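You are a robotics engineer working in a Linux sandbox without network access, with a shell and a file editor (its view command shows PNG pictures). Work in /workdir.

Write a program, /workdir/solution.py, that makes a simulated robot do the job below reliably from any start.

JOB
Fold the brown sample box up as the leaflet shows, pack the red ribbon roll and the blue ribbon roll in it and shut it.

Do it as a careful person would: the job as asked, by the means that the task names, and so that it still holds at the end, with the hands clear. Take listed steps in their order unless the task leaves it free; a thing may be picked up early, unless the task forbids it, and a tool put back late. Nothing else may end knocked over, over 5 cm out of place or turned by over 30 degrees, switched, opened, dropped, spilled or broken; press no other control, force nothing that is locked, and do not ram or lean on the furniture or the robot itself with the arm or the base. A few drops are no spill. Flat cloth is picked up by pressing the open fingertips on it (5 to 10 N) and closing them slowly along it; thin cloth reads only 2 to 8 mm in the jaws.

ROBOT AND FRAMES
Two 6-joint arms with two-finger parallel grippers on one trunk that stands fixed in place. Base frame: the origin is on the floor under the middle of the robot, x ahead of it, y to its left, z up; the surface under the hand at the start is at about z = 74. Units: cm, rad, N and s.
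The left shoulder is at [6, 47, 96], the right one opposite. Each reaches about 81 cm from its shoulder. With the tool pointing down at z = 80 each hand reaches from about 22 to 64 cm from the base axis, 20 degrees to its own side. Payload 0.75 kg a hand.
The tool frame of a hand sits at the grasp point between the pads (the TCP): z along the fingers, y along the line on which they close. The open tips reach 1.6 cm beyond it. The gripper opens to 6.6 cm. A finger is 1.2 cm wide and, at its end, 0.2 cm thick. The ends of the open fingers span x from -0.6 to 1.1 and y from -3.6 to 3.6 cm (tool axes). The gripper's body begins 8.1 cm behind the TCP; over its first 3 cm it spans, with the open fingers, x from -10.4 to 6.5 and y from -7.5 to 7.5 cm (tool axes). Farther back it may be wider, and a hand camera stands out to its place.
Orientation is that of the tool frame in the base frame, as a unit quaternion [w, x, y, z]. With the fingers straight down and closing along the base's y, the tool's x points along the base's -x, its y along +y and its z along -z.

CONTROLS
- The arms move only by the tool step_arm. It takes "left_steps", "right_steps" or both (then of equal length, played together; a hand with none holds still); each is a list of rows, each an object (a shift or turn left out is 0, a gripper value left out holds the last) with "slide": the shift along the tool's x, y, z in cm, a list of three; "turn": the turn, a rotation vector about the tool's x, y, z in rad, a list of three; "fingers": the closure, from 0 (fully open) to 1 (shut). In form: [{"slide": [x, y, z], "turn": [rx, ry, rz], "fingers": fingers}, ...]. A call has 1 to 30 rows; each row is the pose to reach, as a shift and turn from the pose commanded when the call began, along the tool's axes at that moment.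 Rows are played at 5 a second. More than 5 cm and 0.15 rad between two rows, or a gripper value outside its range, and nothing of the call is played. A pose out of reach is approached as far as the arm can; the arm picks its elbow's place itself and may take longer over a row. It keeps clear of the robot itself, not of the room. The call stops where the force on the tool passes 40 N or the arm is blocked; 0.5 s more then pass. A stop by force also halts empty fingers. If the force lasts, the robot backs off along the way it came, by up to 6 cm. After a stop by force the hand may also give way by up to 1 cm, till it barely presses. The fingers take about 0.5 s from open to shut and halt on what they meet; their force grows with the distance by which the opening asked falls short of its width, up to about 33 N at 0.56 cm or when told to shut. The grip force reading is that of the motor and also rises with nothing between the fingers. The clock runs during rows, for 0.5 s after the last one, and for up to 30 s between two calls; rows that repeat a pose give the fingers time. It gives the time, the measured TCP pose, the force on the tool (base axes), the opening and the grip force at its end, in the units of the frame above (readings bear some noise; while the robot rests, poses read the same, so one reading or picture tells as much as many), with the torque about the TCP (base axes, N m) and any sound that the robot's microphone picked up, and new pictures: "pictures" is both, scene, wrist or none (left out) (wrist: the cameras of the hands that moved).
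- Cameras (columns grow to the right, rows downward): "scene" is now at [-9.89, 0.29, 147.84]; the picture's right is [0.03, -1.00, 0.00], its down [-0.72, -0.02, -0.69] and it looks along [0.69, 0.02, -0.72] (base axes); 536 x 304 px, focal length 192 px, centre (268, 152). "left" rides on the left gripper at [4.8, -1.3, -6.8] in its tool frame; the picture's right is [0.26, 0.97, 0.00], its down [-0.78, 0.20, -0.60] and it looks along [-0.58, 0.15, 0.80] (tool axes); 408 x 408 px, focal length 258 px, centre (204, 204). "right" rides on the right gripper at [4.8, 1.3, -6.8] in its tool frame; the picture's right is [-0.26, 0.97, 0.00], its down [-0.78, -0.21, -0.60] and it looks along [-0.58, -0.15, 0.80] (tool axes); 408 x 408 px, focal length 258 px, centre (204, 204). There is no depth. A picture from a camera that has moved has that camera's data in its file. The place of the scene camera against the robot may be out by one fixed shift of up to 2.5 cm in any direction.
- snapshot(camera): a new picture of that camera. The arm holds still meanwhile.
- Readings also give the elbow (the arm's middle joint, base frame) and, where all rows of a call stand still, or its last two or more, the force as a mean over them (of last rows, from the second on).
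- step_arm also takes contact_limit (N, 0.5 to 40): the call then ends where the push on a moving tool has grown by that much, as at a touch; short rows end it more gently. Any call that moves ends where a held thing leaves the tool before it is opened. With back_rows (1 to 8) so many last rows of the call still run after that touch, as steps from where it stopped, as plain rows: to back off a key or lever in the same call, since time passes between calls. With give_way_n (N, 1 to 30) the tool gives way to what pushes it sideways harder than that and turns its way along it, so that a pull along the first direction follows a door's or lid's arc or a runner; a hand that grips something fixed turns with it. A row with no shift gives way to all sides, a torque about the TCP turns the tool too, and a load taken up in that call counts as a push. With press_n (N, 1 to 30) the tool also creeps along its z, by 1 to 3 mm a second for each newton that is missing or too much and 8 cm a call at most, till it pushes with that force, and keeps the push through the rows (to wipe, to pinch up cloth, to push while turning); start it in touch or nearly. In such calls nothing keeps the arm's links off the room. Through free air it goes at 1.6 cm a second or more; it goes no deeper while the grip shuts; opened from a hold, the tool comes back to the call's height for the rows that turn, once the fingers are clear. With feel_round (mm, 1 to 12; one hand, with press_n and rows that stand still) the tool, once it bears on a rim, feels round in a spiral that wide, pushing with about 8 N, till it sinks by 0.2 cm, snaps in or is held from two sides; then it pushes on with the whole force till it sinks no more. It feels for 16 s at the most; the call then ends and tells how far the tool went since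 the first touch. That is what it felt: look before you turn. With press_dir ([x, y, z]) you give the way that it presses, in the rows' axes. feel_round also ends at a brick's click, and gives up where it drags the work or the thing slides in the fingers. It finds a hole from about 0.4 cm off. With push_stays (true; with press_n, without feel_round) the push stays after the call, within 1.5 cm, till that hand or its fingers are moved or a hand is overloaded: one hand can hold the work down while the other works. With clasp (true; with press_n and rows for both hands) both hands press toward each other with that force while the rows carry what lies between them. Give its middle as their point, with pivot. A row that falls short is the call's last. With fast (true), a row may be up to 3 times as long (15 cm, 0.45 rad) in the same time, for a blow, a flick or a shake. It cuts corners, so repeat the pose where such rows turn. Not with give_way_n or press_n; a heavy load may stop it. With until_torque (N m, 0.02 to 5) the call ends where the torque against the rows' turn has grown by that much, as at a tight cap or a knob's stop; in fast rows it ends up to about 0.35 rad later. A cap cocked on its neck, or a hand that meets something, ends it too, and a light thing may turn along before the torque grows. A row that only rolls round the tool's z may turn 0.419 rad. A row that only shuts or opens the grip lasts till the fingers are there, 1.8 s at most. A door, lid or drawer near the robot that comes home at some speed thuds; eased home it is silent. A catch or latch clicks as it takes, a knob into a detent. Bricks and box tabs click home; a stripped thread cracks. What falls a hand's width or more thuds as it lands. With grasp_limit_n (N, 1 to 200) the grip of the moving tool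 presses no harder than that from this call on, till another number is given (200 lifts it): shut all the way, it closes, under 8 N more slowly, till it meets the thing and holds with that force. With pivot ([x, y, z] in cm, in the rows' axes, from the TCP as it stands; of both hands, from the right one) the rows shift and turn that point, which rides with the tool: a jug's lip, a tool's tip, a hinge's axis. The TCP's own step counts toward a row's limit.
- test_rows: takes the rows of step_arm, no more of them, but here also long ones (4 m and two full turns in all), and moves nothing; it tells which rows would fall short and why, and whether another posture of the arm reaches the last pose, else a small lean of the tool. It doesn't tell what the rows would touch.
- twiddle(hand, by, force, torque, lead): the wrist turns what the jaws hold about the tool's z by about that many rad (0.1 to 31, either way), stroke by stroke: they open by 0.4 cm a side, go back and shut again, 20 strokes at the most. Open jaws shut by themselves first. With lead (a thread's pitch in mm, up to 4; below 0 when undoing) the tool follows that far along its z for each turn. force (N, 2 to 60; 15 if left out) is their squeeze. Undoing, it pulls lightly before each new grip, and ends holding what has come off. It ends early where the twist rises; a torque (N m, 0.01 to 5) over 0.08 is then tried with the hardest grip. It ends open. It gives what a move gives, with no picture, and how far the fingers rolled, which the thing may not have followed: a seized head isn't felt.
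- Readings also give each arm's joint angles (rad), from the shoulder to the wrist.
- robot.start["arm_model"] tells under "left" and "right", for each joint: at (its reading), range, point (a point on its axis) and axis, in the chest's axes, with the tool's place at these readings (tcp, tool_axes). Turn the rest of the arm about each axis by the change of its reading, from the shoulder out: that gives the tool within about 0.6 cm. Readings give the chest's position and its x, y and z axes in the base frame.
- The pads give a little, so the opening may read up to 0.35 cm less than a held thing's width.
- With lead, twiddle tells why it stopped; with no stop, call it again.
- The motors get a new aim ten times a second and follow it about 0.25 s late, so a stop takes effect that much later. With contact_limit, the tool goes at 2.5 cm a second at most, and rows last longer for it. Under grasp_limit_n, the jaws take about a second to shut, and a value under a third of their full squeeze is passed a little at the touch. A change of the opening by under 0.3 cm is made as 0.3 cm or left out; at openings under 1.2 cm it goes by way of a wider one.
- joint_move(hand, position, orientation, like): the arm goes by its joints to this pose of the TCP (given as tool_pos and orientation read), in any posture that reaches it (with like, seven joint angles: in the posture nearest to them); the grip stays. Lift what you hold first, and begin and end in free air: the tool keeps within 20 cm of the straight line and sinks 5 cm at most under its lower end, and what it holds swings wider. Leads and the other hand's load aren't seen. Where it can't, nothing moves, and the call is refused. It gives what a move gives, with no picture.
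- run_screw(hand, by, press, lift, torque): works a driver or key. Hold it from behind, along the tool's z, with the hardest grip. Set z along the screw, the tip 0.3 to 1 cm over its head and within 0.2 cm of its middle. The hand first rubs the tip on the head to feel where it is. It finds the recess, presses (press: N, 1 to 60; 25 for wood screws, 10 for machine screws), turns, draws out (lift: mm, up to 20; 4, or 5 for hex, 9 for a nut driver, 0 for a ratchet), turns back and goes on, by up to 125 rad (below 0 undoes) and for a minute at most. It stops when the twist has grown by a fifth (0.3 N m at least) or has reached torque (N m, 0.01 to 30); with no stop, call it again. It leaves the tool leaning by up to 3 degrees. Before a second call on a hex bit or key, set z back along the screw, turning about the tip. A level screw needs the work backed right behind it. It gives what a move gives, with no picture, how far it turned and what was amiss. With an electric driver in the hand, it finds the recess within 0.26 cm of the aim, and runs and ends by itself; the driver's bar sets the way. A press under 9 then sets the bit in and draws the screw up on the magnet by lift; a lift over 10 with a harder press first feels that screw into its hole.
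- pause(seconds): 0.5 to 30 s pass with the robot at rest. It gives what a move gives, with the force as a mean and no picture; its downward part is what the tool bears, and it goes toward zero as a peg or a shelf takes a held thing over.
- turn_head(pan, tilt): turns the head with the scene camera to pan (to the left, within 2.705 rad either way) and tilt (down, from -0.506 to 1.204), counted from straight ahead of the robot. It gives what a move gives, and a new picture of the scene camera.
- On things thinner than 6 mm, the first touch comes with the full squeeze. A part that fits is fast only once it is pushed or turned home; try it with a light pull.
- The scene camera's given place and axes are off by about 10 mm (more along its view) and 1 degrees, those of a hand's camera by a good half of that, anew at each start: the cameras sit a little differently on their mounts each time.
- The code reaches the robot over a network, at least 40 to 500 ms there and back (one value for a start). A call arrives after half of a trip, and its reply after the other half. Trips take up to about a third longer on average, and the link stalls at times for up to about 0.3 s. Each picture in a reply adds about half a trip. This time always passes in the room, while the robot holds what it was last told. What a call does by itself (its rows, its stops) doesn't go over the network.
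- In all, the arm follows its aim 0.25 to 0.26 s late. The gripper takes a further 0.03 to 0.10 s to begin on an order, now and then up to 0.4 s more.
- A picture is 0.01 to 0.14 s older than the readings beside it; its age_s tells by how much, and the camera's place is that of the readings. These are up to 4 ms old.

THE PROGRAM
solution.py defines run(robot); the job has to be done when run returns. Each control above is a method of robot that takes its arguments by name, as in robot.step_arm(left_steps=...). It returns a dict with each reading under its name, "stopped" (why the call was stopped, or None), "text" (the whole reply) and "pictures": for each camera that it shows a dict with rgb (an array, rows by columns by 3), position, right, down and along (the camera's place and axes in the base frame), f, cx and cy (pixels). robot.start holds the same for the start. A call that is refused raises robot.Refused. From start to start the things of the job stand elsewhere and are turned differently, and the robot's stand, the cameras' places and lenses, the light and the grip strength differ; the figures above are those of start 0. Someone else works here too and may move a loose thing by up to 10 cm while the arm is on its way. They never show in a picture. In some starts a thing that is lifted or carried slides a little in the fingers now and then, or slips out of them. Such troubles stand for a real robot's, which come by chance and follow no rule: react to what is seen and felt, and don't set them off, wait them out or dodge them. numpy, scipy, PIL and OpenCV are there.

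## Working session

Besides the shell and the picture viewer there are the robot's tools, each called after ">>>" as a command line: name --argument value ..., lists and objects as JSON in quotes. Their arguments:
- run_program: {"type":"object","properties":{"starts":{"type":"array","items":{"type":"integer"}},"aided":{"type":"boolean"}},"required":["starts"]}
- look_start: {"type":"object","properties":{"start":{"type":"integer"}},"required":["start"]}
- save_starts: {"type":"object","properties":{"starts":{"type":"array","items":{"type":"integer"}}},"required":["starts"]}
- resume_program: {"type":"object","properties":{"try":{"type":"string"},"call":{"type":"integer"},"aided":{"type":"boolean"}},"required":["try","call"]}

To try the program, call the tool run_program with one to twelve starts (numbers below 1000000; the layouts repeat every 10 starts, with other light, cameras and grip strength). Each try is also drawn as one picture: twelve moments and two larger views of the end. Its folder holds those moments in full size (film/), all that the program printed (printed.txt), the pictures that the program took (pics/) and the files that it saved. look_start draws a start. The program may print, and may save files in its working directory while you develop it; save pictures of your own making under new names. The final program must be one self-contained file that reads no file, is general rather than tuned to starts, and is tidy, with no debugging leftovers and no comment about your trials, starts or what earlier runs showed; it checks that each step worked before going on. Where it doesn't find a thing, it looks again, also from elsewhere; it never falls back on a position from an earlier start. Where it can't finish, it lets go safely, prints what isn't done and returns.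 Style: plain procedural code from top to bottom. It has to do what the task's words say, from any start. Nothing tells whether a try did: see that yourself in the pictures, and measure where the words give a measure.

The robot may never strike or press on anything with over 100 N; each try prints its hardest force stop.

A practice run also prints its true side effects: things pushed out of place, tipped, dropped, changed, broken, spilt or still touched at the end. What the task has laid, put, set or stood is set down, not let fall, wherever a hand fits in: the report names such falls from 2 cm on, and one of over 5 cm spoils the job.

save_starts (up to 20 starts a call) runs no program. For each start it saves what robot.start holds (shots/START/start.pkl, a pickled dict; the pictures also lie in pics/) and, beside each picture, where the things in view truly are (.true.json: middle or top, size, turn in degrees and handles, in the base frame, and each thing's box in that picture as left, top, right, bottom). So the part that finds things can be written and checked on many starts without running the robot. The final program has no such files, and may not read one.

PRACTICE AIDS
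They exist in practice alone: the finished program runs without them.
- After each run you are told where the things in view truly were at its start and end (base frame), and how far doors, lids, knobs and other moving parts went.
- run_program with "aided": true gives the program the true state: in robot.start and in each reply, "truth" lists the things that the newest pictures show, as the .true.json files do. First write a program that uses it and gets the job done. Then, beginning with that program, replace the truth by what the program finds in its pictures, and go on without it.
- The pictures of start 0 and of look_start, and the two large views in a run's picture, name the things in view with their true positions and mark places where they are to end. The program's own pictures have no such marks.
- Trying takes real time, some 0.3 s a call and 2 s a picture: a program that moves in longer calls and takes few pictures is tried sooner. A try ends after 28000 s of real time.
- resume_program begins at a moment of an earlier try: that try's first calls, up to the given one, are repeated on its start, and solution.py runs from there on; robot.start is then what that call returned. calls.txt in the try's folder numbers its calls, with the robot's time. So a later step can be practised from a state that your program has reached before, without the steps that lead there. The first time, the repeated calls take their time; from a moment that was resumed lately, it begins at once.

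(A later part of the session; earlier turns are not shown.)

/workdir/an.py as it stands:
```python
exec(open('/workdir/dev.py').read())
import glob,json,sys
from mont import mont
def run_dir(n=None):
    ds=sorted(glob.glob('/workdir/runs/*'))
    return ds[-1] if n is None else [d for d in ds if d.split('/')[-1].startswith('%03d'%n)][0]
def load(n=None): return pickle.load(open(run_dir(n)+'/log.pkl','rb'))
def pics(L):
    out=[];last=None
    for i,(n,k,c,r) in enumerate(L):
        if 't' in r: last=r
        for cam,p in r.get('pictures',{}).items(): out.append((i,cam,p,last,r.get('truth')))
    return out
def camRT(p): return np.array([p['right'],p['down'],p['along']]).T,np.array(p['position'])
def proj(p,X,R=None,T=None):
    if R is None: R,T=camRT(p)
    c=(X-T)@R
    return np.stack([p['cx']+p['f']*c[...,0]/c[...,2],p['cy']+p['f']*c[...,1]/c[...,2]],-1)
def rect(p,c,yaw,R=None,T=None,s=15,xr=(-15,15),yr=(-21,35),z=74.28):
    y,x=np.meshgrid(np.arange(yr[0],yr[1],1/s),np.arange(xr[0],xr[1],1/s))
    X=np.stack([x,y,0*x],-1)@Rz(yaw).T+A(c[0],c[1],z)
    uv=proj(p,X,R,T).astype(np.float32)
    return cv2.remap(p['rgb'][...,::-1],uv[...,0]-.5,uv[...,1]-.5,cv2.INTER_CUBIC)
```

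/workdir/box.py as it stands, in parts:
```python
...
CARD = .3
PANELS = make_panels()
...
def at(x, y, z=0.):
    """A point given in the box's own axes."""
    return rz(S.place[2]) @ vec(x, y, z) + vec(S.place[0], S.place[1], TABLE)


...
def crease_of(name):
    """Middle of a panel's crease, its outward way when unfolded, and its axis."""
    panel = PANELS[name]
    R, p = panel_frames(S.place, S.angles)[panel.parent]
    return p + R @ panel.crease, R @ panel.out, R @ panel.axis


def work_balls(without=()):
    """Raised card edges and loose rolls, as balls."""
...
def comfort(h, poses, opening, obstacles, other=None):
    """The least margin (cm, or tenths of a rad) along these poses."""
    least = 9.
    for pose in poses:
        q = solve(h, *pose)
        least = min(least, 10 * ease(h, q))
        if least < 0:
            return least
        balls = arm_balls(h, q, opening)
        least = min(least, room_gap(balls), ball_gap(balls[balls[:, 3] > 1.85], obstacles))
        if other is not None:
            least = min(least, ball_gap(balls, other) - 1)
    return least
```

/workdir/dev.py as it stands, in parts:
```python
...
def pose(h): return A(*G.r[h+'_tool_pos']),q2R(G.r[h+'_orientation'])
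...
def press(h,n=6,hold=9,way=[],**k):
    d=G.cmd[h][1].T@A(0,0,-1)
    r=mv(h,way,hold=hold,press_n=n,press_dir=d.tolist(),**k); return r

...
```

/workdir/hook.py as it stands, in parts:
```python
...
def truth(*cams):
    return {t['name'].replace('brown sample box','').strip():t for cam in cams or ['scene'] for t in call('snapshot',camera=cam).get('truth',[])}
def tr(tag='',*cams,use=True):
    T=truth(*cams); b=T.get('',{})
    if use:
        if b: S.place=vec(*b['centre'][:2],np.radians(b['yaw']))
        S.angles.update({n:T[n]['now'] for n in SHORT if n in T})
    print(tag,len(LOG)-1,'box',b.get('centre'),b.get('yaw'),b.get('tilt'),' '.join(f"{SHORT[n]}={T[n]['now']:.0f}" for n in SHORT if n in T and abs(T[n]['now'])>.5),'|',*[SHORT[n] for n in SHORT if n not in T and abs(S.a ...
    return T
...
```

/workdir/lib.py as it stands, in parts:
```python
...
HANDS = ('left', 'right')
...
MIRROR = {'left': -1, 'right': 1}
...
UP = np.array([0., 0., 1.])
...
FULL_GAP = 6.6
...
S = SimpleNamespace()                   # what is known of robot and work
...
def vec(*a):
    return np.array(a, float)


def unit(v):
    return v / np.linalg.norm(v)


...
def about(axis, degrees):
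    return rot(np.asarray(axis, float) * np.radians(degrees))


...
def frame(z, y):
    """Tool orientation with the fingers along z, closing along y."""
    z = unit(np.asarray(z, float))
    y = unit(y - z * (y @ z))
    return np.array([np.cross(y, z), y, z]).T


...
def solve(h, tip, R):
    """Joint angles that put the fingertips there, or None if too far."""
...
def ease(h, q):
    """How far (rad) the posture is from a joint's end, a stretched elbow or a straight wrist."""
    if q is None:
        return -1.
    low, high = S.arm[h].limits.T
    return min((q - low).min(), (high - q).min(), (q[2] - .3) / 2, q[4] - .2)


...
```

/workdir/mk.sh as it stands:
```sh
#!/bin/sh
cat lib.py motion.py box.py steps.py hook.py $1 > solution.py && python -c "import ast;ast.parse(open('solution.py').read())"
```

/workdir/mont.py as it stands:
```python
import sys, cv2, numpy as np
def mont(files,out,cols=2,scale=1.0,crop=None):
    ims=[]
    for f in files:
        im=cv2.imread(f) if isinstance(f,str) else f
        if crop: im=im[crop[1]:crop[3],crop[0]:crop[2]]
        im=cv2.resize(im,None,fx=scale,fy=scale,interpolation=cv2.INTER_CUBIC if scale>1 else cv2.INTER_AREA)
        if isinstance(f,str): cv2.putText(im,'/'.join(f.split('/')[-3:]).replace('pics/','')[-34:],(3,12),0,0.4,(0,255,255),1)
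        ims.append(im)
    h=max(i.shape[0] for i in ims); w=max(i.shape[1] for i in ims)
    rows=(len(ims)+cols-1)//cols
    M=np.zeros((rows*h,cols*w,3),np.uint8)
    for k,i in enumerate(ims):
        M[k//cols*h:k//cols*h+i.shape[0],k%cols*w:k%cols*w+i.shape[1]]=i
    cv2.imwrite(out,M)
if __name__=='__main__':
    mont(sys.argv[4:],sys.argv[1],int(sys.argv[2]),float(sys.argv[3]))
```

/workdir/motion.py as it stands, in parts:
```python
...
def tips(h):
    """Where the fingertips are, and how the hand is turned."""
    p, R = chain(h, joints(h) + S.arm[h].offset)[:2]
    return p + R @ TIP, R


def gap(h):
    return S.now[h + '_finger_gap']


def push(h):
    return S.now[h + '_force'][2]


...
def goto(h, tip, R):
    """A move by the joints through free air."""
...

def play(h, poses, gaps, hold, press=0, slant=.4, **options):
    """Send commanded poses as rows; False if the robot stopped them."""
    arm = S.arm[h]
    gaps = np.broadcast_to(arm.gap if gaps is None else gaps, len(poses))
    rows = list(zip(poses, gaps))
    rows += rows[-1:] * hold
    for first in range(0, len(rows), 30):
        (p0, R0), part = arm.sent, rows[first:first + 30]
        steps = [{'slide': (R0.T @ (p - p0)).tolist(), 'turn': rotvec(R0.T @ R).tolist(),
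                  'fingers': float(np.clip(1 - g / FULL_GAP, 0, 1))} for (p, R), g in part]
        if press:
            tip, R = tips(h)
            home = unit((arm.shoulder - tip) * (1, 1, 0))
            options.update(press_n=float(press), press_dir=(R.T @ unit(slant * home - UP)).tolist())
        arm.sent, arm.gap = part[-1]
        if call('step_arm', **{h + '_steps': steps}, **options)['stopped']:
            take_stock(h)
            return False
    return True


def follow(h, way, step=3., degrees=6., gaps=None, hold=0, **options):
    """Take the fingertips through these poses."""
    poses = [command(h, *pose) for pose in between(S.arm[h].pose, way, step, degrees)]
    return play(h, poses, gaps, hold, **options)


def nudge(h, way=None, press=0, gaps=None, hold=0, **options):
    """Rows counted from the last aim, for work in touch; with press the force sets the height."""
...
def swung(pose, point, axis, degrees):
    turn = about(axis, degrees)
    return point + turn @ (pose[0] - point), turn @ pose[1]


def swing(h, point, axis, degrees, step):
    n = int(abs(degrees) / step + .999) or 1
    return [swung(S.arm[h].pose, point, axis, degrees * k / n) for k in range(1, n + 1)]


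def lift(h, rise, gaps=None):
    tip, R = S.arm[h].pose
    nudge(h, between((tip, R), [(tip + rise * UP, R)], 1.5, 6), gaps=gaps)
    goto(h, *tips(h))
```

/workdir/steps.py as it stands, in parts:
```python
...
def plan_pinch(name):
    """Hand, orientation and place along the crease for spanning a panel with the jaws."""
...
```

```bash
cd /workdir && head -32 runs/029_start1/printed.txt; python - <<'EOF'
exec(open('an.py').read())
L=load(29)
for i in (55,56,57,58,66,67): print(i,{k:v for k,v in L[i][1].items() if 'steps' not in k},L[i][3]['text'][:900],'\n') if i in (56,57) else None
EOF
```

```text
start 1 box [38.9, -3.7, 74.1] -176.0 0  |
start 4 box [38.9, -3.7, 74.1] -176.0 0  |
pinch left side 0.3608576484945245 right (40, 0, -1)
   land t-6.1 g1.55/0 F9/-10/7 M0.13 out 1.15 along -0.19
   slid t-4.3 g1.60/0 F6/13/-6 M0.31 out 0.47 along 0.16
   press t-2.8 g1.55/0 F17/15/-6 M-0.23 out -0.12 along 0.33
   level [-0.38 -0.47 -0.45 -0.54 -0.53 -0.51 -0.81 -0.97] t0.1 g1.60/0 F30/9/-6 M-1.19 out -2.89 along -1.24
   pinch t0.8 g-2.55/7 F34/0/4 M-0.63 out -5.99 along -1.17
   roll t14.3 g-5.00/13 F20/5/-4 M0.02 out -7.89 along -1.05
left side 23 box [38.4, -4.4, 74.1] -176.0 0  |
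 25 box [38.4, -4.4, 74.1] -176.0 0  |
pinch left lid wing 1.75 right (-10, 0, 1)
   land t-6.6 g1.53/0 F8/2/-2 M0.37 out 0.69 along 0.15
   slid t-5.0 g1.68/3 F6/13/-4 M0.23 out -0.26 along 0.32
   press t-2.5 g1.68/3 F21/17/-3 M-0.36 out -0.74 along 0.47
   level [-0.34 -0.3  -0.28 -0.39 -0.33 -0.3  -0.38 -0.34 -0.36 -0.39 -0.39 -0.31] t4.6 g1.63/2 F22/15/-0 M-0.66 out -2.24 along 0.61
   pinch t4.4 g1.60/12 F22/16/-1 M-0.68 out -2.62 along 0.51
   roll t17.0 g1.45/12 F22/13/1 M-0.56 out -3.77 along 0.49
REACH 45 right hand out of reach, approached as far as the arm can
   roll t26.3 g0.76/9 F17/9/0 M-0.15 out -5.30 along 0.05
REACH 46 right hand out of reach, approached as far as the arm can
   roll t26.0 g-0.10/7 F16/8/-0 M-0.08 out -6.06 along -0.16
left lid wing 50 box [32.5, -3.8, 74.2] -177.0 0 LW=15 RW=1 |
 52 box [32.5, -3.8, 74.2] -177.0 0 LW=15 RW=1 |
pinch lid flap 2.0 right (0, 0, -1)
   land t-7.3 g1.53/0 F12/2/2 M0.40 out 0.83 along 0.17
   slid t-6.4 g1.71/5 F18/14/7 M0.76 out 0.81 along 0.05
STOP 57 step_arm stopped in row 4 (right hand): the force on the tool passed its limit at 40 N (the readings are from after the stop); the commanded pose is now the measured one
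   press t-6.5 g1.56/1 F5/0/-1 M0.27 out 0.82 along 0.01
   level [ 1.04  0.33  0.58  0.62  0.63  0.6  -0.24 -1.01] t-2.1 g1.46/0 F26/10/9 M-0.74 out 0.16 along -0.26
   pinch t-2.1 g0.71/12 F26/11/8 M-0.58 out -0.60 along -0.31
STOP 67 step_arm stopped in row 8 (right hand): the force on the tool passed its limit at 40 N (the readings are from after the stop); the commanded pose is now the measured one
56 {'press_n': 8.0, 'press_dir': [0.3412087691789704, -0.2527142957689305, 0.9053795118895644]} t: 100.0
left_tool_pos: [33.26, 31.92, 92.77]
left_orientation: [0.002, -0.003, 1.0, -0.01]
left_force: [0.8, -0.4, -0.1]
left_moment: [-0.03, 0.0, 0.03]
left_finger_gap: 6.6
left_grip_force: 0.0
left_joint angles: [0.494, -0.059, 0.0, 2.1, 0.017, 1.091, 0.49]
left_elbow: [9.71, 45.0, 126.3]
right_tool_pos: [34.62, -34.57, 76.08]
right_orientation: [-0.015, 0.011, 0.998, 0.061]
right_force: [-6.2, -14.4, 17.9]
right_moment: [-0.76, 0.01, -0.11]
right_finger_gap: 6.1
right_grip_force: 5.1
right_joint angles: [0.33, 0.358, 0.0, 2.269, 0.257, 0.517, 0.129]
right_elbow: [21.2, -41.8, 122.0]
right joints allow a turn about the tool's z of: [2.967, -3.142]
chest position: [0.0, -0.02, 96.01]
chest axes: [[1.0, 0.0, 0.0003], [0.0, 1.0, 0.0001], [-0.0003, -0.0001, 1.0]]
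head pan, tilt: [0.03, 0.915] 

57 {'press_n': 21.0, 'press_dir': [0.3308364889784287, -0.251587608429652, 0.9095333379514321]} t: 101.4
left_tool_pos: [33.26, 31.92, 92.76]
left_orientation: [0.002, -0.003, 1.0, -0.01]
left_force: [-0.3, -0.7, 0.1]
left_moment: [-0.02, 0.02, 0.01]
left_finger_gap: 6.6
left_grip_force: 0.1
left_joint angles: [0.494, -0.059, 0.0, 2.1, 0.017, 1.091, 0.49]
left_elbow: [9.71, 45.0, 126.3]
right_tool_pos: [34.65, -34.61, 76.08]
right_orientation: [-0.016, 0.016, 0.998, 0.062]
right_force: [1.3, -0.1, 4.6]
right_moment: [-0.27, -0.01, -0.11]
right_finger_gap: 5.95
right_grip_force: 1.3
right_joint angles: [0.326, 0.358, 0.0, 2.269, 0.26, 0.517, 0.133]
right_elbow: [21.2, -41.8, 122.0]
right joints allow a turn about the tool's z of: [2.793, -3.142]
chest position: [0.01, 0.0, 96.01]
chest axes: [[1.0, 0.0001, 0.0001], [-0.0001, 1.0, 0.0], [-0.0001, 0.0, 1.0]]
head pan, tilt: [0.03, 0.915]
stops so far: 1, the hardest at 40 N
stopped in row 4 (right hand): the force on the tool passed i 
```

```bash
cd /workdir && python - <<'EOF'
s=open('motion.py').read()
s=s.replace("""            tip, R = tips(h)
            home = unit((arm.shoulder - tip) * (1, 1, 0))
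            options.update(press_n=float(press), press_dir=(R.T @ unit(slant * home - UP)).tolist())""","""            options.update(press_n=float(press), press_dir=(tips(h)[1].T @ -UP).tolist())""")
s=s.replace("press=0, slant=.4, **options","press=0, **options")
s+='''

def drifting(poses, shift):
    return [(p + shift * (k + 1) / len(poses), R) for k, (p, R) in enumerate(poses)]


def slide(h, shift, press, rows=4, **options):
    return nudge(h, drifting([S.arm[h].pose] * rows, shift), press, **options)


def bear_down(h, force):
    """Touch down and press. The arm is drawn in meanwhile, or its give would shove the work away."""
    home = unit((S.arm[h].shoulder - tips(h)[0]) * (1, 1, 0))
    nudge(h, press=6, hold=7)
    steps = int((force - 6) / 9 + .999)
    for k in range(1, steps + 1):
        slide(h, home * .05 * (force - 6) / steps, 6 + (force - 6) * k / steps, 3, hold=1)
'''
open('motion.py','w').write(s)
EOF
cat > x2.py <<'EOF'
def attempt(name, squeeze, a=.9, pin=23, top=40):
    global ANCHOR
    ANCHOR = a
    crease, out, axis = crease_of(name)
    h, R, anchor = plan_pinch(name)
    w = PANELS[name].width
    span = min(FULL_GAP, a + w+.5)
    arm, outer = S.arm[h], np.sign(R[:, 1] @ out)
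    finger = lambda side, opening: arm.pose[0] + side * outer * arm.pose[1][:, 1] * opening / 2
    tilt = lambda: np.degrees(np.arcsin(outer * tips(h)[1][2, 1]))
    inner = lambda: (tips(h)[0]-crease)@out-gap(h)/2*np.cos(np.radians(tilt()))
    tip, R = swung((anchor + span / 2 * out, R), anchor, axis, -5)
    goto(h, tip + 8 * UP, R)
    follow(h, [(tip + 1. * UP, R)], 1.5, gaps=span)
    def f(t): print('   %s t%.1f g%.2f/%.0f F%.0f/%.0f/%.0f M%.2f in %.2f along %.2f'%(t,tilt(),gap(h)-w,S.now[h+'_grip_force'],push(h),S.now[h+'_force']@out,S.now[h+'_force']@axis,S.now[h + '_moment'] @ axis,inner(),(tips(h)[0]-crease)@axis))
    bear_down(h,pin); f('press')
    first = S.now[h + '_moment'] @ axis; ms=[]
    for _ in range(12):
        nudge(h, swing(h, finger(1, span), axis, .6, 1), pin, hold=1)
        ms.append(round(S.now[h + '_moment'] @ axis - first, 2))
        if S.now[h + '_moment'] @ axis < first - .04 * pin:
            break
    f('level %s'%np.array(ms))
    slide(h, -.4*out, pin, gaps=0, hold=2, grasp_limit_n=squeeze); f('pinch')
    x0=inner()
    for k in range(7):
        slide(h, -.8*out, pin, 3, hold=1)
        if inner()<x0-.4: break
    f('slid %d'%k)
    roll = 0
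    while roll < top-1:
        nudge(h, drifting(swing(h, finger(-1, gap(h)), axis, 12, 1.5), -.7*out), pin); roll += 12; f('roll')
        if gap(h) < w - 1.5: break
    now = gap(h)
    pivot, (tip, R) = finger(-1, now), arm.pose
    gaps = np.linspace(now, span, 15)[1:]
    turns = [about(axis, -roll * k / 14) for k in range(1, 15)]
    nudge(h, [(pivot + outer * (T @ R)[:, 1] * g / 2, T @ R) for T, g in zip(turns, gaps)], 12, gaps)
    lift(h, 8)
    tr(name, h)
    return h
def park(h): goto(h, vec(33, -32 * MIRROR[h], 92), frame(-UP, vec(0, 1, 0)))
def drag(h,x,y):
    p=at(0,3,.3); R=frame(-UP+.2*unit((p-S.arm[h].shoulder)*(1,1,0)),vec(1,0,0))
    goto(h,p+8*UP,R); follow(h,[(p+UP,R)],1.5,gaps=0); nudge(h,press=7,hold=7)
    d=vec(x,y,0)-at(0,0)*(1,1,0); slide(h,d+unit(d),7,int(np.linalg.norm(d)/.8)+1); lift(h,7); park(h); tr('dragged')
def test():
    tr('start'); park('left'); park('right'); tr('start')
    drag('right',42,-3)
    for name, a in (('left lid wing', 1.4), ('lid flap', 1.3)):
        h = attempt(name, 13, a,top=36); park(h); tr()
    drag('right',42,-14)
    h = attempt('left side', 13, 1,top=36); park(h); tr()
EOF
./mk.sh x2.py
```

```text
(no output)
```

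>>> resume_program --try "013_start1" --call 6 --aided true

```text
start 1: the program ran to its end; ended at 158 s after 85 calls; force stops 0; side effects: none; picture: runs/030_start1/film.png
truly, at the start (base frame, cm): brown sample box middle [45.9, 3.9, 74.1], turned -178.0 degrees; ribbon roll middle [35.3, 30.0, 74.9], turned -91.0 degrees; brown sample box inside top [45.9, 3.8, 74.3], turned -178.0 degrees; ribbon roll middle [47.2, 32.2, 74.9], turned -73.0 degrees; brown sample box right front ear middle [35.4, 14.3, 74.1], turned to -0.0 degrees (shut 90.0, open 0.0); brown sample box inner wall middle [45.3, 20.1, 74.1], turned to 0.0 degrees (shut 90.0, open 0.0); brown sample box wall top middle [45.4, 17.3, 74.1], turned to -0.0 degrees (shut 90.0, open 0.0); brown sample box front wall middle [45.5, 14.6, 74.1], turned to -0.0 degrees (shut 90.0, open 0.0); brown sample box lid flap middle [47.2, -26.4, 74.1], turned to 0.0 degrees (shut 90.0, open 0.0); brown sample box right side middle [35.8, 3.5, 74.1], turned to -0.0 degrees (shut 90.0, open 0.0); brown sample box left front ear middle [55.6, 15.1, 74.1], turned to -0.0 degrees (shut 90.0, open 0.0); loom cam middle [45.8, -99.5, 74.6], turned 25.0 degrees
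truly, at the end (base frame, cm): brown sample box middle [36.9, -13.0, 74.2], turned 179.0 degrees; ribbon roll middle [35.3, 30.0, 74.9], turned -91.0 degrees; brown sample box inside top [36.9, -13.2, 74.3], turned 179.0 degrees; ribbon roll middle [47.2, 32.2, 74.9], turned -73.0 degrees; brown sample box lid middle [36.4, -33.7, 74.1], turned to 0.0 degrees (shut 90.0, open 0.0); brown sample box right lid wing middle [27.3, -33.8, 74.2], turned to 1.1 degrees (shut 90.0, open 0.0); brown sample box back wall middle [36.6, -23.6, 74.2], turned to -0.0 degrees (shut 90.0, open 0.0); brown sample box lid flap middle [36.1, -43.3, 74.8], turned to 19.5 degrees (shut 90.0, open 0.0); brown sample box right back ear middle [26.5, -23.3, 74.2], turned to 0.2 degrees (shut 90.0, open 0.0); brown sample box left lid wing middle [45.3, -34.3, 74.8], turned to 18.7 degrees (shut 90.0, open 0.0); brown sample box left back ear middle [46.6, -23.8, 74.8], turned to 0.2 degrees (shut 90.0, open 0.0); brown sample box right side middle [26.8, -12.8, 74.2], turned to 0.6 degrees (shut 90.0, open 0.0); brown sample box left side middle [46.9, -13.3, 74.8], turned to 16.3 degrees (shut 90.0, open 0.0); brown sample box inner wall middle [37.3, 3.1, 74.2], turned to -0.1 degrees (shut 90.0, open 0.0); brown sample box front wall middle [37.2, -2.4, 74.2], turned to 0.3 degrees (shut 90.0, open 0.0); brown sample box right front ear middle [27.1, -2.0, 74.2], turned to 0.3 degrees (shut 90.0, open 0.0)
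truly, parts that move: brown sample box right front ear turns from 90 (shut) to 0 (open) degrees: -0 at the start, -0 to 0.3 on the way, 0.3 at the end; brown sample box inner wall turns from 90 (shut) to 0 (open) degrees: 0 at the start, -0.1 to 0 on the way, -0.1 at the end; brown sample box wall top turns from 90 (shut) to 0 (open) degrees: -0 at the start, -0.2 to -0 on the way, -0.2 at the end; brown sample box front wall turns from 90 (shut) to 0 (open) degrees: -0 at the start, -0 to 0.9 on the way, 0.3 at the end; brown sample box lid flap turns from 90 (shut) to 0 (open) degrees: 0 at the start, 0 to 47.8 on the way, 19.5 at the end; brown sample box right side turns from 90 (shut) to 0 (open) degrees: -0 at the start, -0 to 0.6 on the way, 0.6 at the end; brown sample box left front ear turns from 90 (shut) to 0 (open) degrees: -0 at the start, -0 to 0.3 on the way, -0 at the end; brown sample box back wall turns from 90 (shut) to 0 (open) degrees: 0 at the start, -0.1 to 0.3 on the way, -0 at the end
start 1 box [38.9, -3.7, 74.1] -176.0 0  |
start 4 box [38.9, -3.7, 74.1] -176.0 0  |
dragged 12 box [41.9, -2.6, 74.2] -177.0 0  |
pinch left lid wing 1.75 right (-10, 0, 1)
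   press t-3.2 g1.81/0 F22/0/-0 M0.42 in -1.28 along 0.08
   level [-0.84 -1.35] t-2.0 g1.98/2 F25/3/-2 M-0.94 in -1.22 along 0.12
   pinch t-1.8 g1.40/12 F23/5/-3 M-0.81 in -1.30 along 0.08
   slid 2 t1.3 g1.38/11 F24/18/-5 M-0.67 in -1.82 along 0.37
   roll t13.3 g1.26/13 F25/17/-3 M-0.69 in -2.01 along 0.45
   roll t25.0 g1.08/13 F27/16/-1 M-0.43 in -2.30 along 0.49
REACH 26 right hand out of reach, approached as far as the arm can
   roll t31.2 g0.93/11 F26/17/-1 M-0.15 in -2.70 along 0.41
left lid wing 30 box [39.2, -2.4, 74.1] 179.0 0 LW=19 RW=1 |
 32 box [39.2, -2.4, 74.1] 179.0 0 LW=19 RW=1 |
pinch lid flap 2.0 right (0, 0, -1)
   press t-5.6 g1.78/0 F24/-1/1 M0.90 in -1.17 along 0.14
   level [-0.29 -0.15 -0.14 -0.21 -0.21 -1.07] t-2.6 g1.76/0 F27/3/3 M-0.17 in -1.13 along 0.16
   pinch t-2.3 g1.01/12 F27/5/6 M-0.78 in -1.01 along 0.14
   slid 2 t-1.8 g1.01/12 F26/11/7 M-0.56 in -2.00 along -0.15
   roll t10.2 g0.91/11 F29/14/8 M-0.72 in -2.46 along -0.29
   roll t22.9 g0.73/12 F27/14/6 M-0.47 in -2.76 along -0.44
   roll t35.7 g0.16/10 F25/14/4 M-0.26 in -2.86 along -0.57
lid flap 54 box [40.1, 1.6, 74.2] 178.0 0 LW=19 RW=1 FL=20 |
 56 box [40.1, 1.6, 74.2] 178.0 0 LW=19 RW=1 FL=20 |
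dragged 64 box [42.0, -13.2, 74.1] -180.0 0 LW=19 RW=1 FL=20 |
pinch left side 1.5799315982566142 right (0, 2, 1)
   press t-3.3 g1.42/0 F22/0/0 M0.51 in -0.91 along 1.90
   level [-0.16 -1.5 ] t-2.3 g1.60/2 F24/5/-0 M-0.99 in -0.90 along 1.94
   pinch t-2.3 g0.97/11 F24/5/-2 M-0.90 in -0.87 along 1.91
   slid 3 t0.8 g0.95/13 F25/19/-5 M-0.70 in -1.83 along 2.24
   roll t13.1 g0.85/12 F27/16/-3 M-0.71 in -2.00 along 2.31
   roll t24.7 g0.70/10 F26/18/-2 M-0.58 in -2.34 along 2.43
REACH 79 right hand out of reach, approached as far as the arm can
   roll t31.1 g0.45/11 F25/16/-2 M-0.25 in -2.90 along 2.24
left side 83 box [36.9, -13.0, 74.2] 179.0 0 LS=16 RS=1 LW=19 | RW FL
 85 box [36.9, -13.0, 74.2] 179.0 0 LS=16 RS=1 LW=19 RW=1 FL=20 |
```

```bash
cd /workdir
python - <<'EOF'
exec(open('an.py').read())
L=load(30)
for i in (24,25,26,27,78,79): 
    r=L[i][3]; print(i,r['right_joint angles'],r['right_tool_pos'],[(k,r[k]) for k in r if 'reach' in k], r['text'].split('head pan')[1][:300].replace('\n',' / '))
EOF
```

```text
24 [0.531, 0.703, 0.0, 1.559, -0.307, 0.789, 2.325] [50.7, -25.7, 76.55] [] , tilt: [0.03, 0.915]
25 [0.581, 0.625, 0.0, 1.761, -0.656, 0.571, 2.724] [49.94, -26.02, 76.9] [] , tilt: [0.03, 0.915]
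26 [0.62, 0.602, 0.0, 1.852, -0.948, 0.524, 3.063] [49.27, -26.09, 77.05] [('right hand out of reach, approached as far as the arm can', 'row 5 (row 5: joint 6 at its end (1 is at the shoulder); short by 0.1 cm and 0.0 rad)')] , tilt: [0.03, 0.915]
27 [0.506, 0.838, 0.0, 1.293, -0.079, 1.187, 2.082] [48.93, -24.92, 76.11] [] , tilt: [0.03, 0.915]
78 [0.686, 0.691, 0.0, 1.618, -0.452, 0.517, 2.677] [49.58, -16.87, 76.89] [] , tilt: [0.03, 0.915]
79 [0.737, 0.665, 0.0, 1.712, -0.801, 0.459, 3.058] [48.71, -16.81, 77.06] [('right hand out of reach, approached as far as the arm can', 'row 6 (row 6: joint 6 at its end (1 is at the shoulder); short by 0.1 cm and 0.017 rad)')] , tilt: [0.03, 0.915]
```

```bash
cd /workdir && python - <<'EOF'
s=open('box.py').read()
s=s.replace("""    least = 9.
    for pose in poses:
        q = solve(h, *pose)
        least = min(least, 10 * ease(h, q))
        if least < 0:
            return least
""","""    least, last = 9., None
    for pose in poses:
        q = solve(h, *pose)
        least = min(least, 10 * ease(h, q))
        if least < 0:
            return least
        if last is not None and np.abs(q - last).max() > 1.6:
            return -1.
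        last = q
""")
open('box.py','w').write(s)
EOF
cat > steps.py <<'EOF'


# ---------------------------------------------------------------- raising a panel with one hand
# One fingertip pins the card inside the crease, the other takes the panel's edge, and the hand
# rolls about the first. Card springs back by a good third, so it takes several strokes.

PIN = 23            # N
ROLL = 36           # degrees


def rest_angle(bent):
    return max(0., .64 * (bent - 10))


def stroke_geometry(name):
    """How far inside the crease the pinning fingertip goes, and the opening of the jaws."""
    panel, angle = PANELS[name], np.radians(S.angles[name])
    reach = panel.width * np.cos(angle) + CARD / 2 * np.sin(angle)
    play = .55 if S.angles[name] < 4 else .7
    inside = min(FULL_GAP - play - reach, 1.5 if S.angles[name] < 4 else panel.width + .7)
    return inside, min(FULL_GAP, inside + max(reach, .5) + play)


def astride(pin, R, out, axis, roll, opening):
    """The hand's pose with one fingertip on the pin point."""
    turn = about(axis, roll)
    return pin + turn @ out * opening / 2, turn @ R


def plan_stroke(name):
    crease, out, axis = crease_of(name)
    inside, span = stroke_geometry(name)
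    obstacles, choices = work_balls([name]), []
    for h in HANDS:
        for lean in range(-30, 31, 10):
            for along in (-2, 0, 2):
                for flip in (1, -1):
                    R = about(out, lean) @ frame(-UP, flip * out)
                    pin = crease + along * axis - inside * out + CARD / 2 * UP
                    poses = [astride(pin - drift * out, R, out, axis, roll, g) for roll, g, drift in
                             ((-5, span, 0), (0, span, 1.5), (ROLL / 2, span - 1, 2), (ROLL + 2, 3, 3), (ROLL, 3, 0))]
                    score = min(comfort(h, poses, 4, obstacles), 1.5) - abs(lean) / 40 - abs(along) / 20
                    choices.append((score, h, R, pin, (lean, along, flip)))
    return max(choices, key=lambda c: c[0])


def stroke(name, furthest):
    crease, out, axis = crease_of(name)
    score, h, R, pin, info = plan_stroke(name)
    inside, span = stroke_geometry(name)
    arm, width, flat = S.arm[h], PANELS[name].width, S.angles[name] < 4
    print('stroke', name, '%.1f' % score, h, info, 'a %.1f' % inside)

    def finger(side, opening, pose=None):
        tip, turned = pose or arm.pose
        return tip + side * turned @ R.T @ out * opening / 2

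    def moment():
        return S.now[h + '_moment'] @ axis

    def f(t):
        print('   %s t%.1f g%.2f/%.0f F%.0f/%.0f/%.0f M%.2f in %.2f' % (t, np.degrees(np.arcsin((tips(h)[1] @ R.T @ out)[2])), gap(h), S.now[h + '_grip_force'], push(h), S.now[h + '_force'] @ out, S.now[h + '_force'] @ axis, moment(), (finger(-1, gap(h), tips(h)) - crease) @ out))

    def trace(path, press, hold=0, drift=0.):
        """Keep the pinning fingertip still through these rolls and openings."""
        point = finger(-1, gap(h))
        poses = drifting([astride(point, R, out, axis, *step) for step in path], -drift * out)
        return nudge(h, poses, press, [g for _, g in path], hold)

    roll = -5 if flat else 1
    tip, turned = astride(pin, R, out, axis, roll, span)
    goto(h, tip + 9 * UP, turned)
    follow(h, [(tip + UP, turned)], 1.5, gaps=span)
    bear_down(h, PIN)
    if flat:
        first = moment()
        while roll < 1 and moment() > first - .04 * PIN:
            nudge(h, swing(h, finger(1, span), axis, .6, 1), PIN, hold=1)
            roll += .6
    least = .7 * inside
    slide(h, -(.4 if S.angles[name] < 45 else 1.5) * out, PIN, gaps=least, hold=3, grasp_limit_n=13 if flat else 16)
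    f('pinch')
    if flat:
        start = finger(-1, gap(h), tips(h))
        for _ in range(7):
            slide(h, -.8 * out, PIN, 3, hold=1)
            if (start - finger(-1, gap(h), tips(h))) @ out > .4:
                break
    for _ in range(3):
        step = (ROLL - roll) / (3 - _)
        nudge(h, drifting(swing(h, finger(-1, gap(h)), axis, step, 1.5 if flat else 2.5), -.6 * out), PIN)
        roll += step
        if flat and gap(h) < width - 1.5:
            break
    f('rolled')
    back = []
    if furthest > 140 and inside > width:
        radius = inside * np.sin(np.radians(ROLL))
        path = []
        for angle in np.radians(np.linspace(90 + ROLL, furthest, 9)[1:]):
            across = inside + radius * np.cos(angle) + CARD / 2 * np.sin(angle)
            rise = radius * np.sin(angle) - CARD / 2 * np.cos(angle) - CARD / 2
            path.append((np.degrees(np.arctan2(rise, across)), np.hypot(rise, across)))
        trace(path, PIN + 3, 20)
        f('over')
        print('     ', truth(h).get(name, {}).get('now'), np.array(path[-1]))
        back = path[-2::-2]
        roll, now = back[-1]
    else:
        nudge(h, press=PIN, hold=10)
        now = gap(h)
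    trace(back + list(np.linspace((roll, now), (1, span), 13)[1:]), 12)
    lift(h, 8)
    return h
EOF
cat > x3.py <<'EOF'
def park(h): goto(h, vec(33, -32 * MIRROR[h], 92), frame(-UP, vec(0, 1, 0)))
def drag(h,x,y):
    p=at(0,3,.3); R=frame(-UP+.2*unit((p-S.arm[h].shoulder)*(1,1,0)),vec(1,0,0))
    goto(h,p+8*UP,R); follow(h,[(p+UP,R)],1.5,gaps=0); nudge(h,press=7,hold=7)
    d=vec(x,y,0)-at(0,0)*(1,1,0); slide(h,d+unit(d),7,int(np.linalg.norm(d)/.8)+1); lift(h,7); park(h); tr('dragged')
def up(name,goal,far):
    for k in range(5):
        h=stroke(name,far); tr('  ',h,'scene')
        if S.angles[name]>goal: break
    park(h)
def test():
    tr('start'); park('left'); park('right'); tr('start')
    drag('right',42,-14)
    up('left side',68,135)
    up('right side',68,135)
    up('right lid wing',92,168)
EOF
./mk.sh x3.py
```

```text
(no output)
```

>>> resume_program --try "013_start1" --call 6 --aided true

```text
start 1: the program crashed; ended at 176 s after 95 calls; force stops 2, the hardest at 40 N; side effects: none; picture: runs/031_start1/film.png
truly, at the start (base frame, cm): brown sample box middle [45.9, 3.9, 74.1], turned -178.0 degrees; ribbon roll middle [35.3, 30.0, 74.9], turned -91.0 degrees; brown sample box inside top [45.9, 3.8, 74.3], turned -178.0 degrees; ribbon roll middle [47.2, 32.2, 74.9], turned -73.0 degrees; brown sample box right front ear middle [35.4, 14.3, 74.1], turned to -0.0 degrees (shut 90.0, open 0.0); brown sample box inner wall middle [45.3, 20.1, 74.1], turned to 0.0 degrees (shut 90.0, open 0.0); brown sample box wall top middle [45.4, 17.3, 74.1], turned to -0.0 degrees (shut 90.0, open 0.0); brown sample box front wall middle [45.5, 14.6, 74.1], turned to -0.0 degrees (shut 90.0, open 0.0); brown sample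 box lid flap middle [47.2, -26.4, 74.1], turned to 0.0 degrees (shut 90.0, open 0.0); brown sample box right side middle [35.8, 3.5, 74.1], turned to -0.0 degrees (shut 90.0, open 0.0); brown sample box left front ear middle [55.6, 15.1, 74.1], turned to -0.0 degrees (shut 90.0, open 0.0); loom cam middle [45.8, -99.5, 74.6], turned 25.0 degrees
truly, at the end (base frame, cm): brown sample box middle [29.6, -16.6, 74.1], turned -168.0 degrees; ribbon roll middle [35.3, 30.0, 74.9], turned -91.0 degrees; brown sample box inside top [29.6, -16.8, 74.3], turned -168.0 degrees; ribbon roll middle [47.2, 32.2, 74.9], turned -73.0 degrees; brown sample box left back ear middle [39.8, -25.3, 76.5], turned to -1.1 degrees (shut 90.0, open 0.0); brown sample box back wall middle [31.8, -27.0, 74.2], turned to 0.0 degrees (shut 90.0, open 0.0); brown sample box lid middle [33.8, -36.9, 74.1], turned to -0.0 degrees (shut 90.0, open 0.0); brown sample box left lid wing middle [42.8, -35.3, 74.2], turned to 0.0 degrees (shut 90.0, open 0.0); brown sample box right lid wing middle [25.0, -39.1, 74.2], turned to 0.2 degrees (shut 90.0, open 0.0); brown sample box right back ear middle [21.9, -29.1, 74.2], turned to 0.5 degrees (shut 90.0, open 0.0); brown sample box left side middle [37.5, -14.9, 76.6], turned to 78.6 degrees (shut 90.0, open 0.0); brown sample box lid flap middle [35.8, -46.3, 74.2], turned to 0.0 degrees (shut 90.0, open 0.0); brown sample box right side middle [19.7, -18.7, 74.2], turned to 0.7 degrees (shut 90.0, open 0.0); brown sample box left front ear middle [35.4, -4.4, 76.5], turned to -1.0 degrees (shut 90.0, open 0.0); brown sample box front wall middle [27.4, -6.2, 74.2], turned to 0.4 degrees (shut 90.0, open 0.0); brown sample box wall top middle [26.8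, -3.5, 74.2], turned to -0.3 degrees (shut 90.0, open 0.0)
truly, parts that move: brown sample box right front ear turns from 90 (shut) to 0 (open) degrees: -0 at the start, -0 to 0.5 on the way, 0.3 at the end; brown sample box inner wall turns from 90 (shut) to 0 (open) degrees: 0 at the start, -0.2 to 0 on the way, -0.2 at the end; brown sample box wall top turns from 90 (shut) to 0 (open) degrees: -0 at the start, -0.3 to -0 on the way, -0.3 at the end; brown sample box front wall turns from 90 (shut) to 0 (open) degrees: -0 at the start, -0 to 1.1 on the way, 0.4 at the end; brown sample box lid flap turns from 90 (shut) to 0 (open) degrees: 0 at the start, 0 to 0 on the way, 0 at the end; brown sample box right side turns from 90 (shut) to 0 (open) degrees: -0 at the start, -0 to 0.7 on the way, 0.7 at the end; brown sample box left front ear turns from 90 (shut) to 0 (open) degrees: -0 at the start, -1.2 to 0.3 on the way, -1 at the end; brown sample box back wall turns from 90 (shut) to 0 (open) degrees: 0 at the start, 0 to 0.3 on the way, 0 at the end
/2 M-0.01 in -3.04
   33 box [36.0, -14.5, 74.2] -175.0 0 LS=20 |
stroke left side 1.5 right (0, 0, -1) a 1.1
   pinch t2.7 g5.80/14 F23/2/-0 M-0.78 in -0.98
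   rolled t38.6 g4.33/13 F24/10/-0 M-0.22 in -0.22
   48 box [33.8, -15.4, 74.2] -173.0 0 LS=29 |
stroke left side 1.5 right (0, 0, -1) a 1.5
   pinch t3.0 g4.60/10 F17/4/-1 M-0.32 in -0.45
   rolled t38.3 g3.95/13 F24/9/1 M-0.18 in -0.38
STOP 59 step_arm stopped in row 2 (right hand): the force on the tool passed its limit at 40 N (the readings are from after the stop); the commanded pose is now the measured one
   63 box [32.9, -15.6, 74.1] -173.0 0 LS=36 |
stroke left side 1.5 right (0, 0, -1) a 1.8
   pinch t1.5 g3.80/10 F11/0/-2 M-0.16 in -1.30
   rolled t37.2 g1.18/0 F22/3/4 M-0.15 in -0.33
   78 box [32.5, -16.0, 74.1] -171.0 0 LS=68 RS=1 |
stroke left side 1.5 right (0, 0, -1) a 3.9
   pinch t2.7 g4.17/15 F19/8/-1 M-0.81 in -3.98
   rolled t37.9 g2.50/0 F25/8/3 M-0.05 in -3.64
STOP 89 step_arm stopped in row 3 (right hand): the force on the tool passed its limit at 40 N (the readings are from after the stop); the commanded pose is now the measured one
   93 box [29.6, -16.6, 74.1] -168.0 0 LS=79 RS=1 LFE=-1 LBE=-1 |
stroke right side -0.6 right (-20, 0, -1) a 1.0
Traceback (most recent call last):
  File "solution.py", line 538, in run
    try: test()
         ~~~~^^
  File "solution.py", line 554, in test
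    up('right side',68,135)
    ~~^^^^^^^^^^^^^^^^^^^^^
  File "solution.py", line 547, in up
    h=stroke(name,far); tr('  ',h,'scene')
  File "solution.py", line 457, in stroke
    goto(h, tip + 9 * UP, turned)
    ~~~~^^^^^^^^^^^^^^^^^^^^^^^^^
  File "solution.py", line 206, in goto
    reply = call('joint_move', hand=h, position=p.tolist(), like=np.insert(arm.q, 2, 0).tolist(),
  File "solution.py", line 510, in call
    r=_call(name,**k); LOG.append((name,k,{},r))
  File "solution.py", line 159, in call
    reply = getattr(S.robot, name)(**arguments)
Refused: it found no way there; nothing moved
```

```bash
cd /workdir && python - <<'EOF'
s=open('steps.py').read()
a=s.index("    least = .7 * inside"); b=s.index("    for _ in range(3):\n        step")
s=s[:a]+"""    landed = finger(-1, gap(h), tips(h))
    slide(h, -(.4 if flat else 1.4) * out, PIN, gaps=.62 * inside, hold=3, grasp_limit_n=13)
    f('pinch')
    start = finger(-1, gap(h), tips(h))
    for _ in range(7):
        slide(h, -.8 * out, PIN, 3, hold=1)
        if (start - finger(-1, gap(h), tips(h))) @ out > .3:
            break
    f('slid %d' % _)
"""+s[b:]
a=s.index("    trace(back + list(")
s=s[:a]+"""    moved = (finger(-1, gap(h), tips(h)) - landed) @ out
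    slide(h, 1.5 * out, 10, hold=1)
    trace(back + list(np.linspace((roll, now), (1, span), 15)[1:]), 10, drift=moved)
    f('open')
    lift(h, 8)
    return h
"""
open('steps.py','w').write(s)
EOF
./mk.sh x3.py
```

```text
(no output)
```

>>> resume_program --try "013_start1" --call 6 --aided true

```text
start 1: the program ran to its end; ended at 473 s after 263 calls; force stops 1, the hardest at 40 N; side effects: none; picture: runs/032_start1/film.png
truly, at the start (base frame, cm): brown sample box middle [45.9, 3.9, 74.1], turned -178.0 degrees; ribbon roll middle [35.3, 30.0, 74.9], turned -91.0 degrees; brown sample box inside top [45.9, 3.8, 74.3], turned -178.0 degrees; ribbon roll middle [47.2, 32.2, 74.9], turned -73.0 degrees; brown sample box right front ear middle [35.4, 14.3, 74.1], turned to -0.0 degrees (shut 90.0, open 0.0); brown sample box inner wall middle [45.3, 20.1, 74.1], turned to 0.0 degrees (shut 90.0, open 0.0); brown sample box wall top middle [45.4, 17.3, 74.1], turned to -0.0 degrees (shut 90.0, open 0.0); brown sample box front wall middle [45.5, 14.6, 74.1], turned to -0.0 degrees (shut 90.0, open 0.0); brown sample box lid flap middle [47.2, -26.4, 74.1], turned to 0.0 degrees (shut 90.0, open 0.0); brown sample box right side middle [35.8, 3.5, 74.1], turned to -0.0 degrees (shut 90.0, open 0.0); brown sample box left front ear middle [55.6, 15.1, 74.1], turned to -0.0 degrees (shut 90.0, open 0.0); loom cam middle [45.8, -99.5, 74.6], turned 25.0 degrees
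truly, at the end (base frame, cm): brown sample box middle [44.6, -12.0, 74.2], turned -175.0 degrees; ribbon roll middle [35.3, 30.0, 74.9], turned -91.0 degrees; brown sample box inside top [44.6, -12.1, 74.3], turned -175.0 degrees; ribbon roll middle [47.2, 32.2, 74.9], turned -73.0 degrees; brown sample box right lid wing middle [39.7, -33.6, 76.0], turned to 98.6 degrees (shut 90.0, open 0.0); brown sample box right back ear middle [37.4, -23.2, 76.5], turned to -1.1 degrees (shut 90.0, open 0.0); brown sample box lid middle [46.5, -32.6, 74.1], turned to 0.0 degrees (shut 90.0, open 0.0); brown sample box back wall middle [45.6, -22.6, 74.2], turned to -0.0 degrees (shut 90.0, open 0.0); brown sample box right side middle [36.5, -12.7, 76.6], turned to 77.6 degrees (shut 90.0, open 0.0); brown sample box lid flap middle [47.4, -42.2, 74.2], turned to 0.3 degrees (shut 90.0, open 0.0); brown sample box left back ear middle [53.9, -21.7, 76.5], turned to -1.0 degrees (shut 90.0, open 0.0); brown sample box left lid wing middle [55.6, -32.1, 74.2], turned to 0.5 degrees (shut 90.0, open 0.0); brown sample box left side middle [52.9, -11.2, 76.5], turned to 75.1 degrees (shut 90.0, open 0.0); brown sample box right front ear middle [35.5, -2.0, 76.5], turned to -1.1 degrees (shut 90.0, open 0.0); brown sample box inner wall middle [43.2, 4.1, 74.2], turned to -0.1 degrees (shut 90.0, open 0.0); brown sample box wall top middle [43.4, 1.4, 74.2], turned to -0.1 degrees (shut 90.0, open 0.0)
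truly, parts that move: brown sample box right front ear turns from 90 (shut) to 0 (open) degrees: -0 at the start, -3.5 to 0.5 on the way, -1.1 at the end; brown sample box inner wall turns from 90 (shut) to 0 (open) degrees: 0 at the start, -0.1 to 0 on the way, -0.1 at the end; brown sample box wall top turns from 90 (shut) to 0 (open) degrees: -0 at the start, -0.2 to -0 on the way, -0.1 at the end; brown sample box front wall turns from 90 (shut) to 0 (open) degrees: -0 at the start, -0 to 0.8 on the way, 0.1 at the end; brown sample box lid flap turns from 90 (shut) to 0 (open) degrees: 0 at the start, 0 to 0.3 on the way, 0.3 at the end; brown sample box right side turns from 90 (shut) to 0 (open) degrees: -0 at the start, -0 to 136.2 on the way, 77.6 at the end; brown sample box left front ear turns from 90 (shut) to 0 (open) degrees: -0 at the start, -3 to 0.3 on the way, -0.9 at the end; brown sample box back wall turns from 90 (shut) to 0 (open) degrees: 0 at the start, -0.2 to 0.3 on the way, -0 at the end
/11 F26/13/-8 M-0.71 in -1.24
   rolled t37.5 g5.10/10 F27/16/-4 M-0.34 in -1.57
STOP 138 step_arm stopped in row 7 (right hand): the force on the tool passed its limit at 40 N (the readings are from after the stop); the commanded pose is now the measured one
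   open t0.5 g6.45/0 F14/-4/-3 M-0.37 in -0.78
   144 box [37.6, -12.5, 74.1] -176.0 0 LS=76 RS=20 LFE=-1 | LBE
stroke right side 0.2 right (0, 0, 1) a 1.1
   pinch t0.6 g5.47/13 F27/11/-7 M-0.69 in -0.99
   slid 1 t0.8 g5.38/12 F24/12/-5 M-0.54 in -1.99
   rolled t37.1 g4.70/10 F27/15/-3 M-0.33 in -2.47
   open t0.2 g6.58/0 F13/-4/4 M-0.41 in -2.44
   162 box [39.5, -12.6, 74.2] -174.0 0 LS=76 RS=31 LFE=-1 | LBE
stroke right side -0.0 right (0, 0, 1) a 1.5
   pinch t-0.4 g3.77/4 F18/0/-2 M-0.54 in -1.53
   slid 3 t0.9 g1.75/11 F26/15/-7 M-0.39 in -2.30
   rolled t37.3 g1.12/3 F26/16/-5 M-0.19 in -2.96
STOP 177 step_arm stopped in row 5 (right hand): the held thing left the tool; the commanded pose is now the measured one
   open t0.1 g6.60/0 F13/-4/-2 M-0.37 in -3.26
   182 box [41.3, -11.4, 74.1] -174.0 0 LS=75 RS=78 LFE=-1 RFE=-1 RBE=-1 | LBE
stroke right lid wing 1.5 right (0, 0, 1) a 1.5
   pinch t-2.5 g5.05/12 F24/5/-0 M-0.76 in -1.13
   slid 1 t-0.6 g5.05/12 F26/15/0 M-0.76 in -1.54
   rolled t38.3 g4.10/8 F23/17/1 M-0.26 in -2.19
   open t-0.1 g6.10/1 F9/-6/1 M-0.30 in -1.94
   208 box [42.7, -11.8, 74.2] -174.0 0 LS=75 RS=78 RFE=-1 LBE=-1 RBE=-1 RW=17 | LFE
stroke right lid wing 1.5 right (0, 0, 1) a 2.0
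   pinch t0.6 g5.47/13 F27/10/-1 M-0.76 in -1.71
   slid 0 t1.0 g5.47/12 F25/16/-1 M-0.66 in -2.23
   rolled t38.2 g4.20/11 F25/16/1 M0.03 in -2.67
   open t-0.1 g6.60/0 F11/-5/-0 M-0.43 in -2.21
   225 box [43.7, -11.6, 74.2] -173.0 0 LS=75 RS=78 RFE=-1 LBE=-1 RBE=-1 RW=40 | LFE
stroke right lid wing 1.5 right (0, 0, 1) a 2.7
   pinch t-1.1 g3.42/4 F20/2/-2 M-0.40 in -2.54
   slid 2 t0.9 g2.75/11 F24/14/-1 M-0.75 in -3.37
   rolled t37.5 g1.55/0 F26/16/0 M-0.12 in -4.05
   open t-0.5 g6.60/2 F10/-7/1 M-0.36 in -3.41
   244 box [44.5, -11.6, 74.2] -174.0 0 LS=75 RS=78 RFE=-1 LBE=-1 RBE=-1 RW=84 | LFE
stroke right lid wing 1.5 right (0, 0, 1) a 4.7
   pinch t0.2 g4.60/12 F26/14/-1 M-1.19 in -4.70
   slid 0 t0.2 g4.60/12 F26/15/-1 M-1.05 in -5.49
   rolled t36.9 g2.75/0 F27/14/-0 M-0.24 in -5.76
   over t16.8 g2.00/0 F30/7/2 M0.37 in -5.87
      167.1 [15.72  2.12]
   open t-0.7 g6.00/2 F8/-7/1 M-0.30 in -4.84
   262 box [44.6, -12.0, 74.2] -175.0 0 LS=75 RS=78 RFE=-1 LBE=-1 RBE=-1 RW=99 | LFE
```

```bash
cd /workdir; head -50 runs/032_start1/printed.txt
```

```text
start 1 box [38.9, -3.7, 74.1] -176.0 0  |
start 4 box [38.9, -3.7, 74.1] -176.0 0  |
dragged 12 box [41.7, -13.7, 74.1] -177.0 0  |
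stroke left side 1.4 right (0, 2, -1) a 1.0
   pinch t-1.9 g6.10/12 F22/6/-2 M-0.86 in -0.98
   slid 2 t0.7 g6.08/11 F24/17/-6 M-0.75 in -1.45
   rolled t39.6 g4.60/12 F26/12/0 M-0.02 in -2.33
   open t1.8 g6.50/1 F18/-10/4 M-0.41 in -2.61
   33 box [38.8, -13.8, 74.1] -175.0 0 LS=19 FW=1 |
stroke left side 1.5 right (0, 0, -1) a 1.1
   pinch t4.3 g5.85/12 F16/11/-4 M-0.32 in -1.15
   slid 2 t6.3 g5.80/11 F23/17/-6 M-0.54 in -1.82
   rolled t39.7 g4.83/11 F25/14/-1 M0.06 in -3.07
   open t1.2 g6.60/0 F18/-12/6 M-0.50 in -3.45
   52 box [35.4, -14.0, 74.1] -176.0 0 LS=33 |
stroke left side 1.5 right (0, 0, -1) a 1.6
   pinch t2.6 g4.20/5 F22/3/-0 M-0.54 in -1.55
   slid 4 t5.5 g1.80/12 F24/16/-4 M-0.43 in -1.89
   rolled t38.7 g1.07/5 F28/11/1 M0.05 in -3.70
STOP 67 step_arm stopped in row 8 (right hand): the held thing left the tool; the commanded pose is now the measured one
   open t3.1 g6.60/1 F19/-13/3 M-0.53 in -0.56
   73 box [35.4, -13.2, 74.2] -179.0 0 LS=76 RS=1 LFE=-1 LBE=-1 |
stroke right side 0.0 right (0, 0, -1) a 1.0
REACH 76 right hand out of reach, approached as far as the arm can
REACH 77 right hand out of reach, approached as far as the arm can
REACH 78 right hand out of reach, approached as far as the arm can
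REACH 79 right hand out of reach, approached as far as the arm can
REACH 80 right hand out of reach, approached as far as the arm can
REACH 81 right hand out of reach, approached as far as the arm can
REACH 82 right hand out of reach, approached as far as the arm can
REACH 83 right hand out of reach, approached as far as the arm can
REACH 84 right hand out of reach, approached as far as the arm can
REACH 85 right hand out of reach, approached as far as the arm can
REACH 86 right hand out of reach, approached as far as the arm can
REACH 87 right hand out of reach, approached as far as the arm can
REACH 88 right hand out of reach, approached as far as the arm can
REACH 89 right hand out of reach, approached as far as the arm can
   pinch t-4.8 g2.98/0 F10/3/-3 M0.65 in 0.88
   slid 2 t-4.9 g0.85/2 F28/10/-10 M0.29 in 0.01
   rolled t6.3 g0.60/0 F27/12/-10 M-0.15 in -0.22
REACH 97 right hand out of reach, approached as far as the arm can
   open t-3.6 g5.75/0 F13/-4/2 M0.56 in -1.10
   101 box [37.2, -13.0, 74.1] 180.0 0 LS=76 LFE=-1 LBE=-1 |
stroke right side 0.3 right (0, 0, 1) a 1.0
   pinch t-1.5 g5.85/12 F26/6/-8 M-0.84 in -1.00
   slid 1 t-0.7 g5.85/12 F27/13/-8 M-0.83 in -1.37
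   rolled t35.6 g1.00/0 F9/1/2 M0.09 in -1.61
   open t0.4 g6.60/1 F12/-5/-0 M-0.43 in -1.20
   127 box [37.2, -13.6, 74.1] -178.0 0 LS=76 RS=12 LFE=-1 | LBE
stroke right side 0.4 right (0, 0, -1) a 1.0
```

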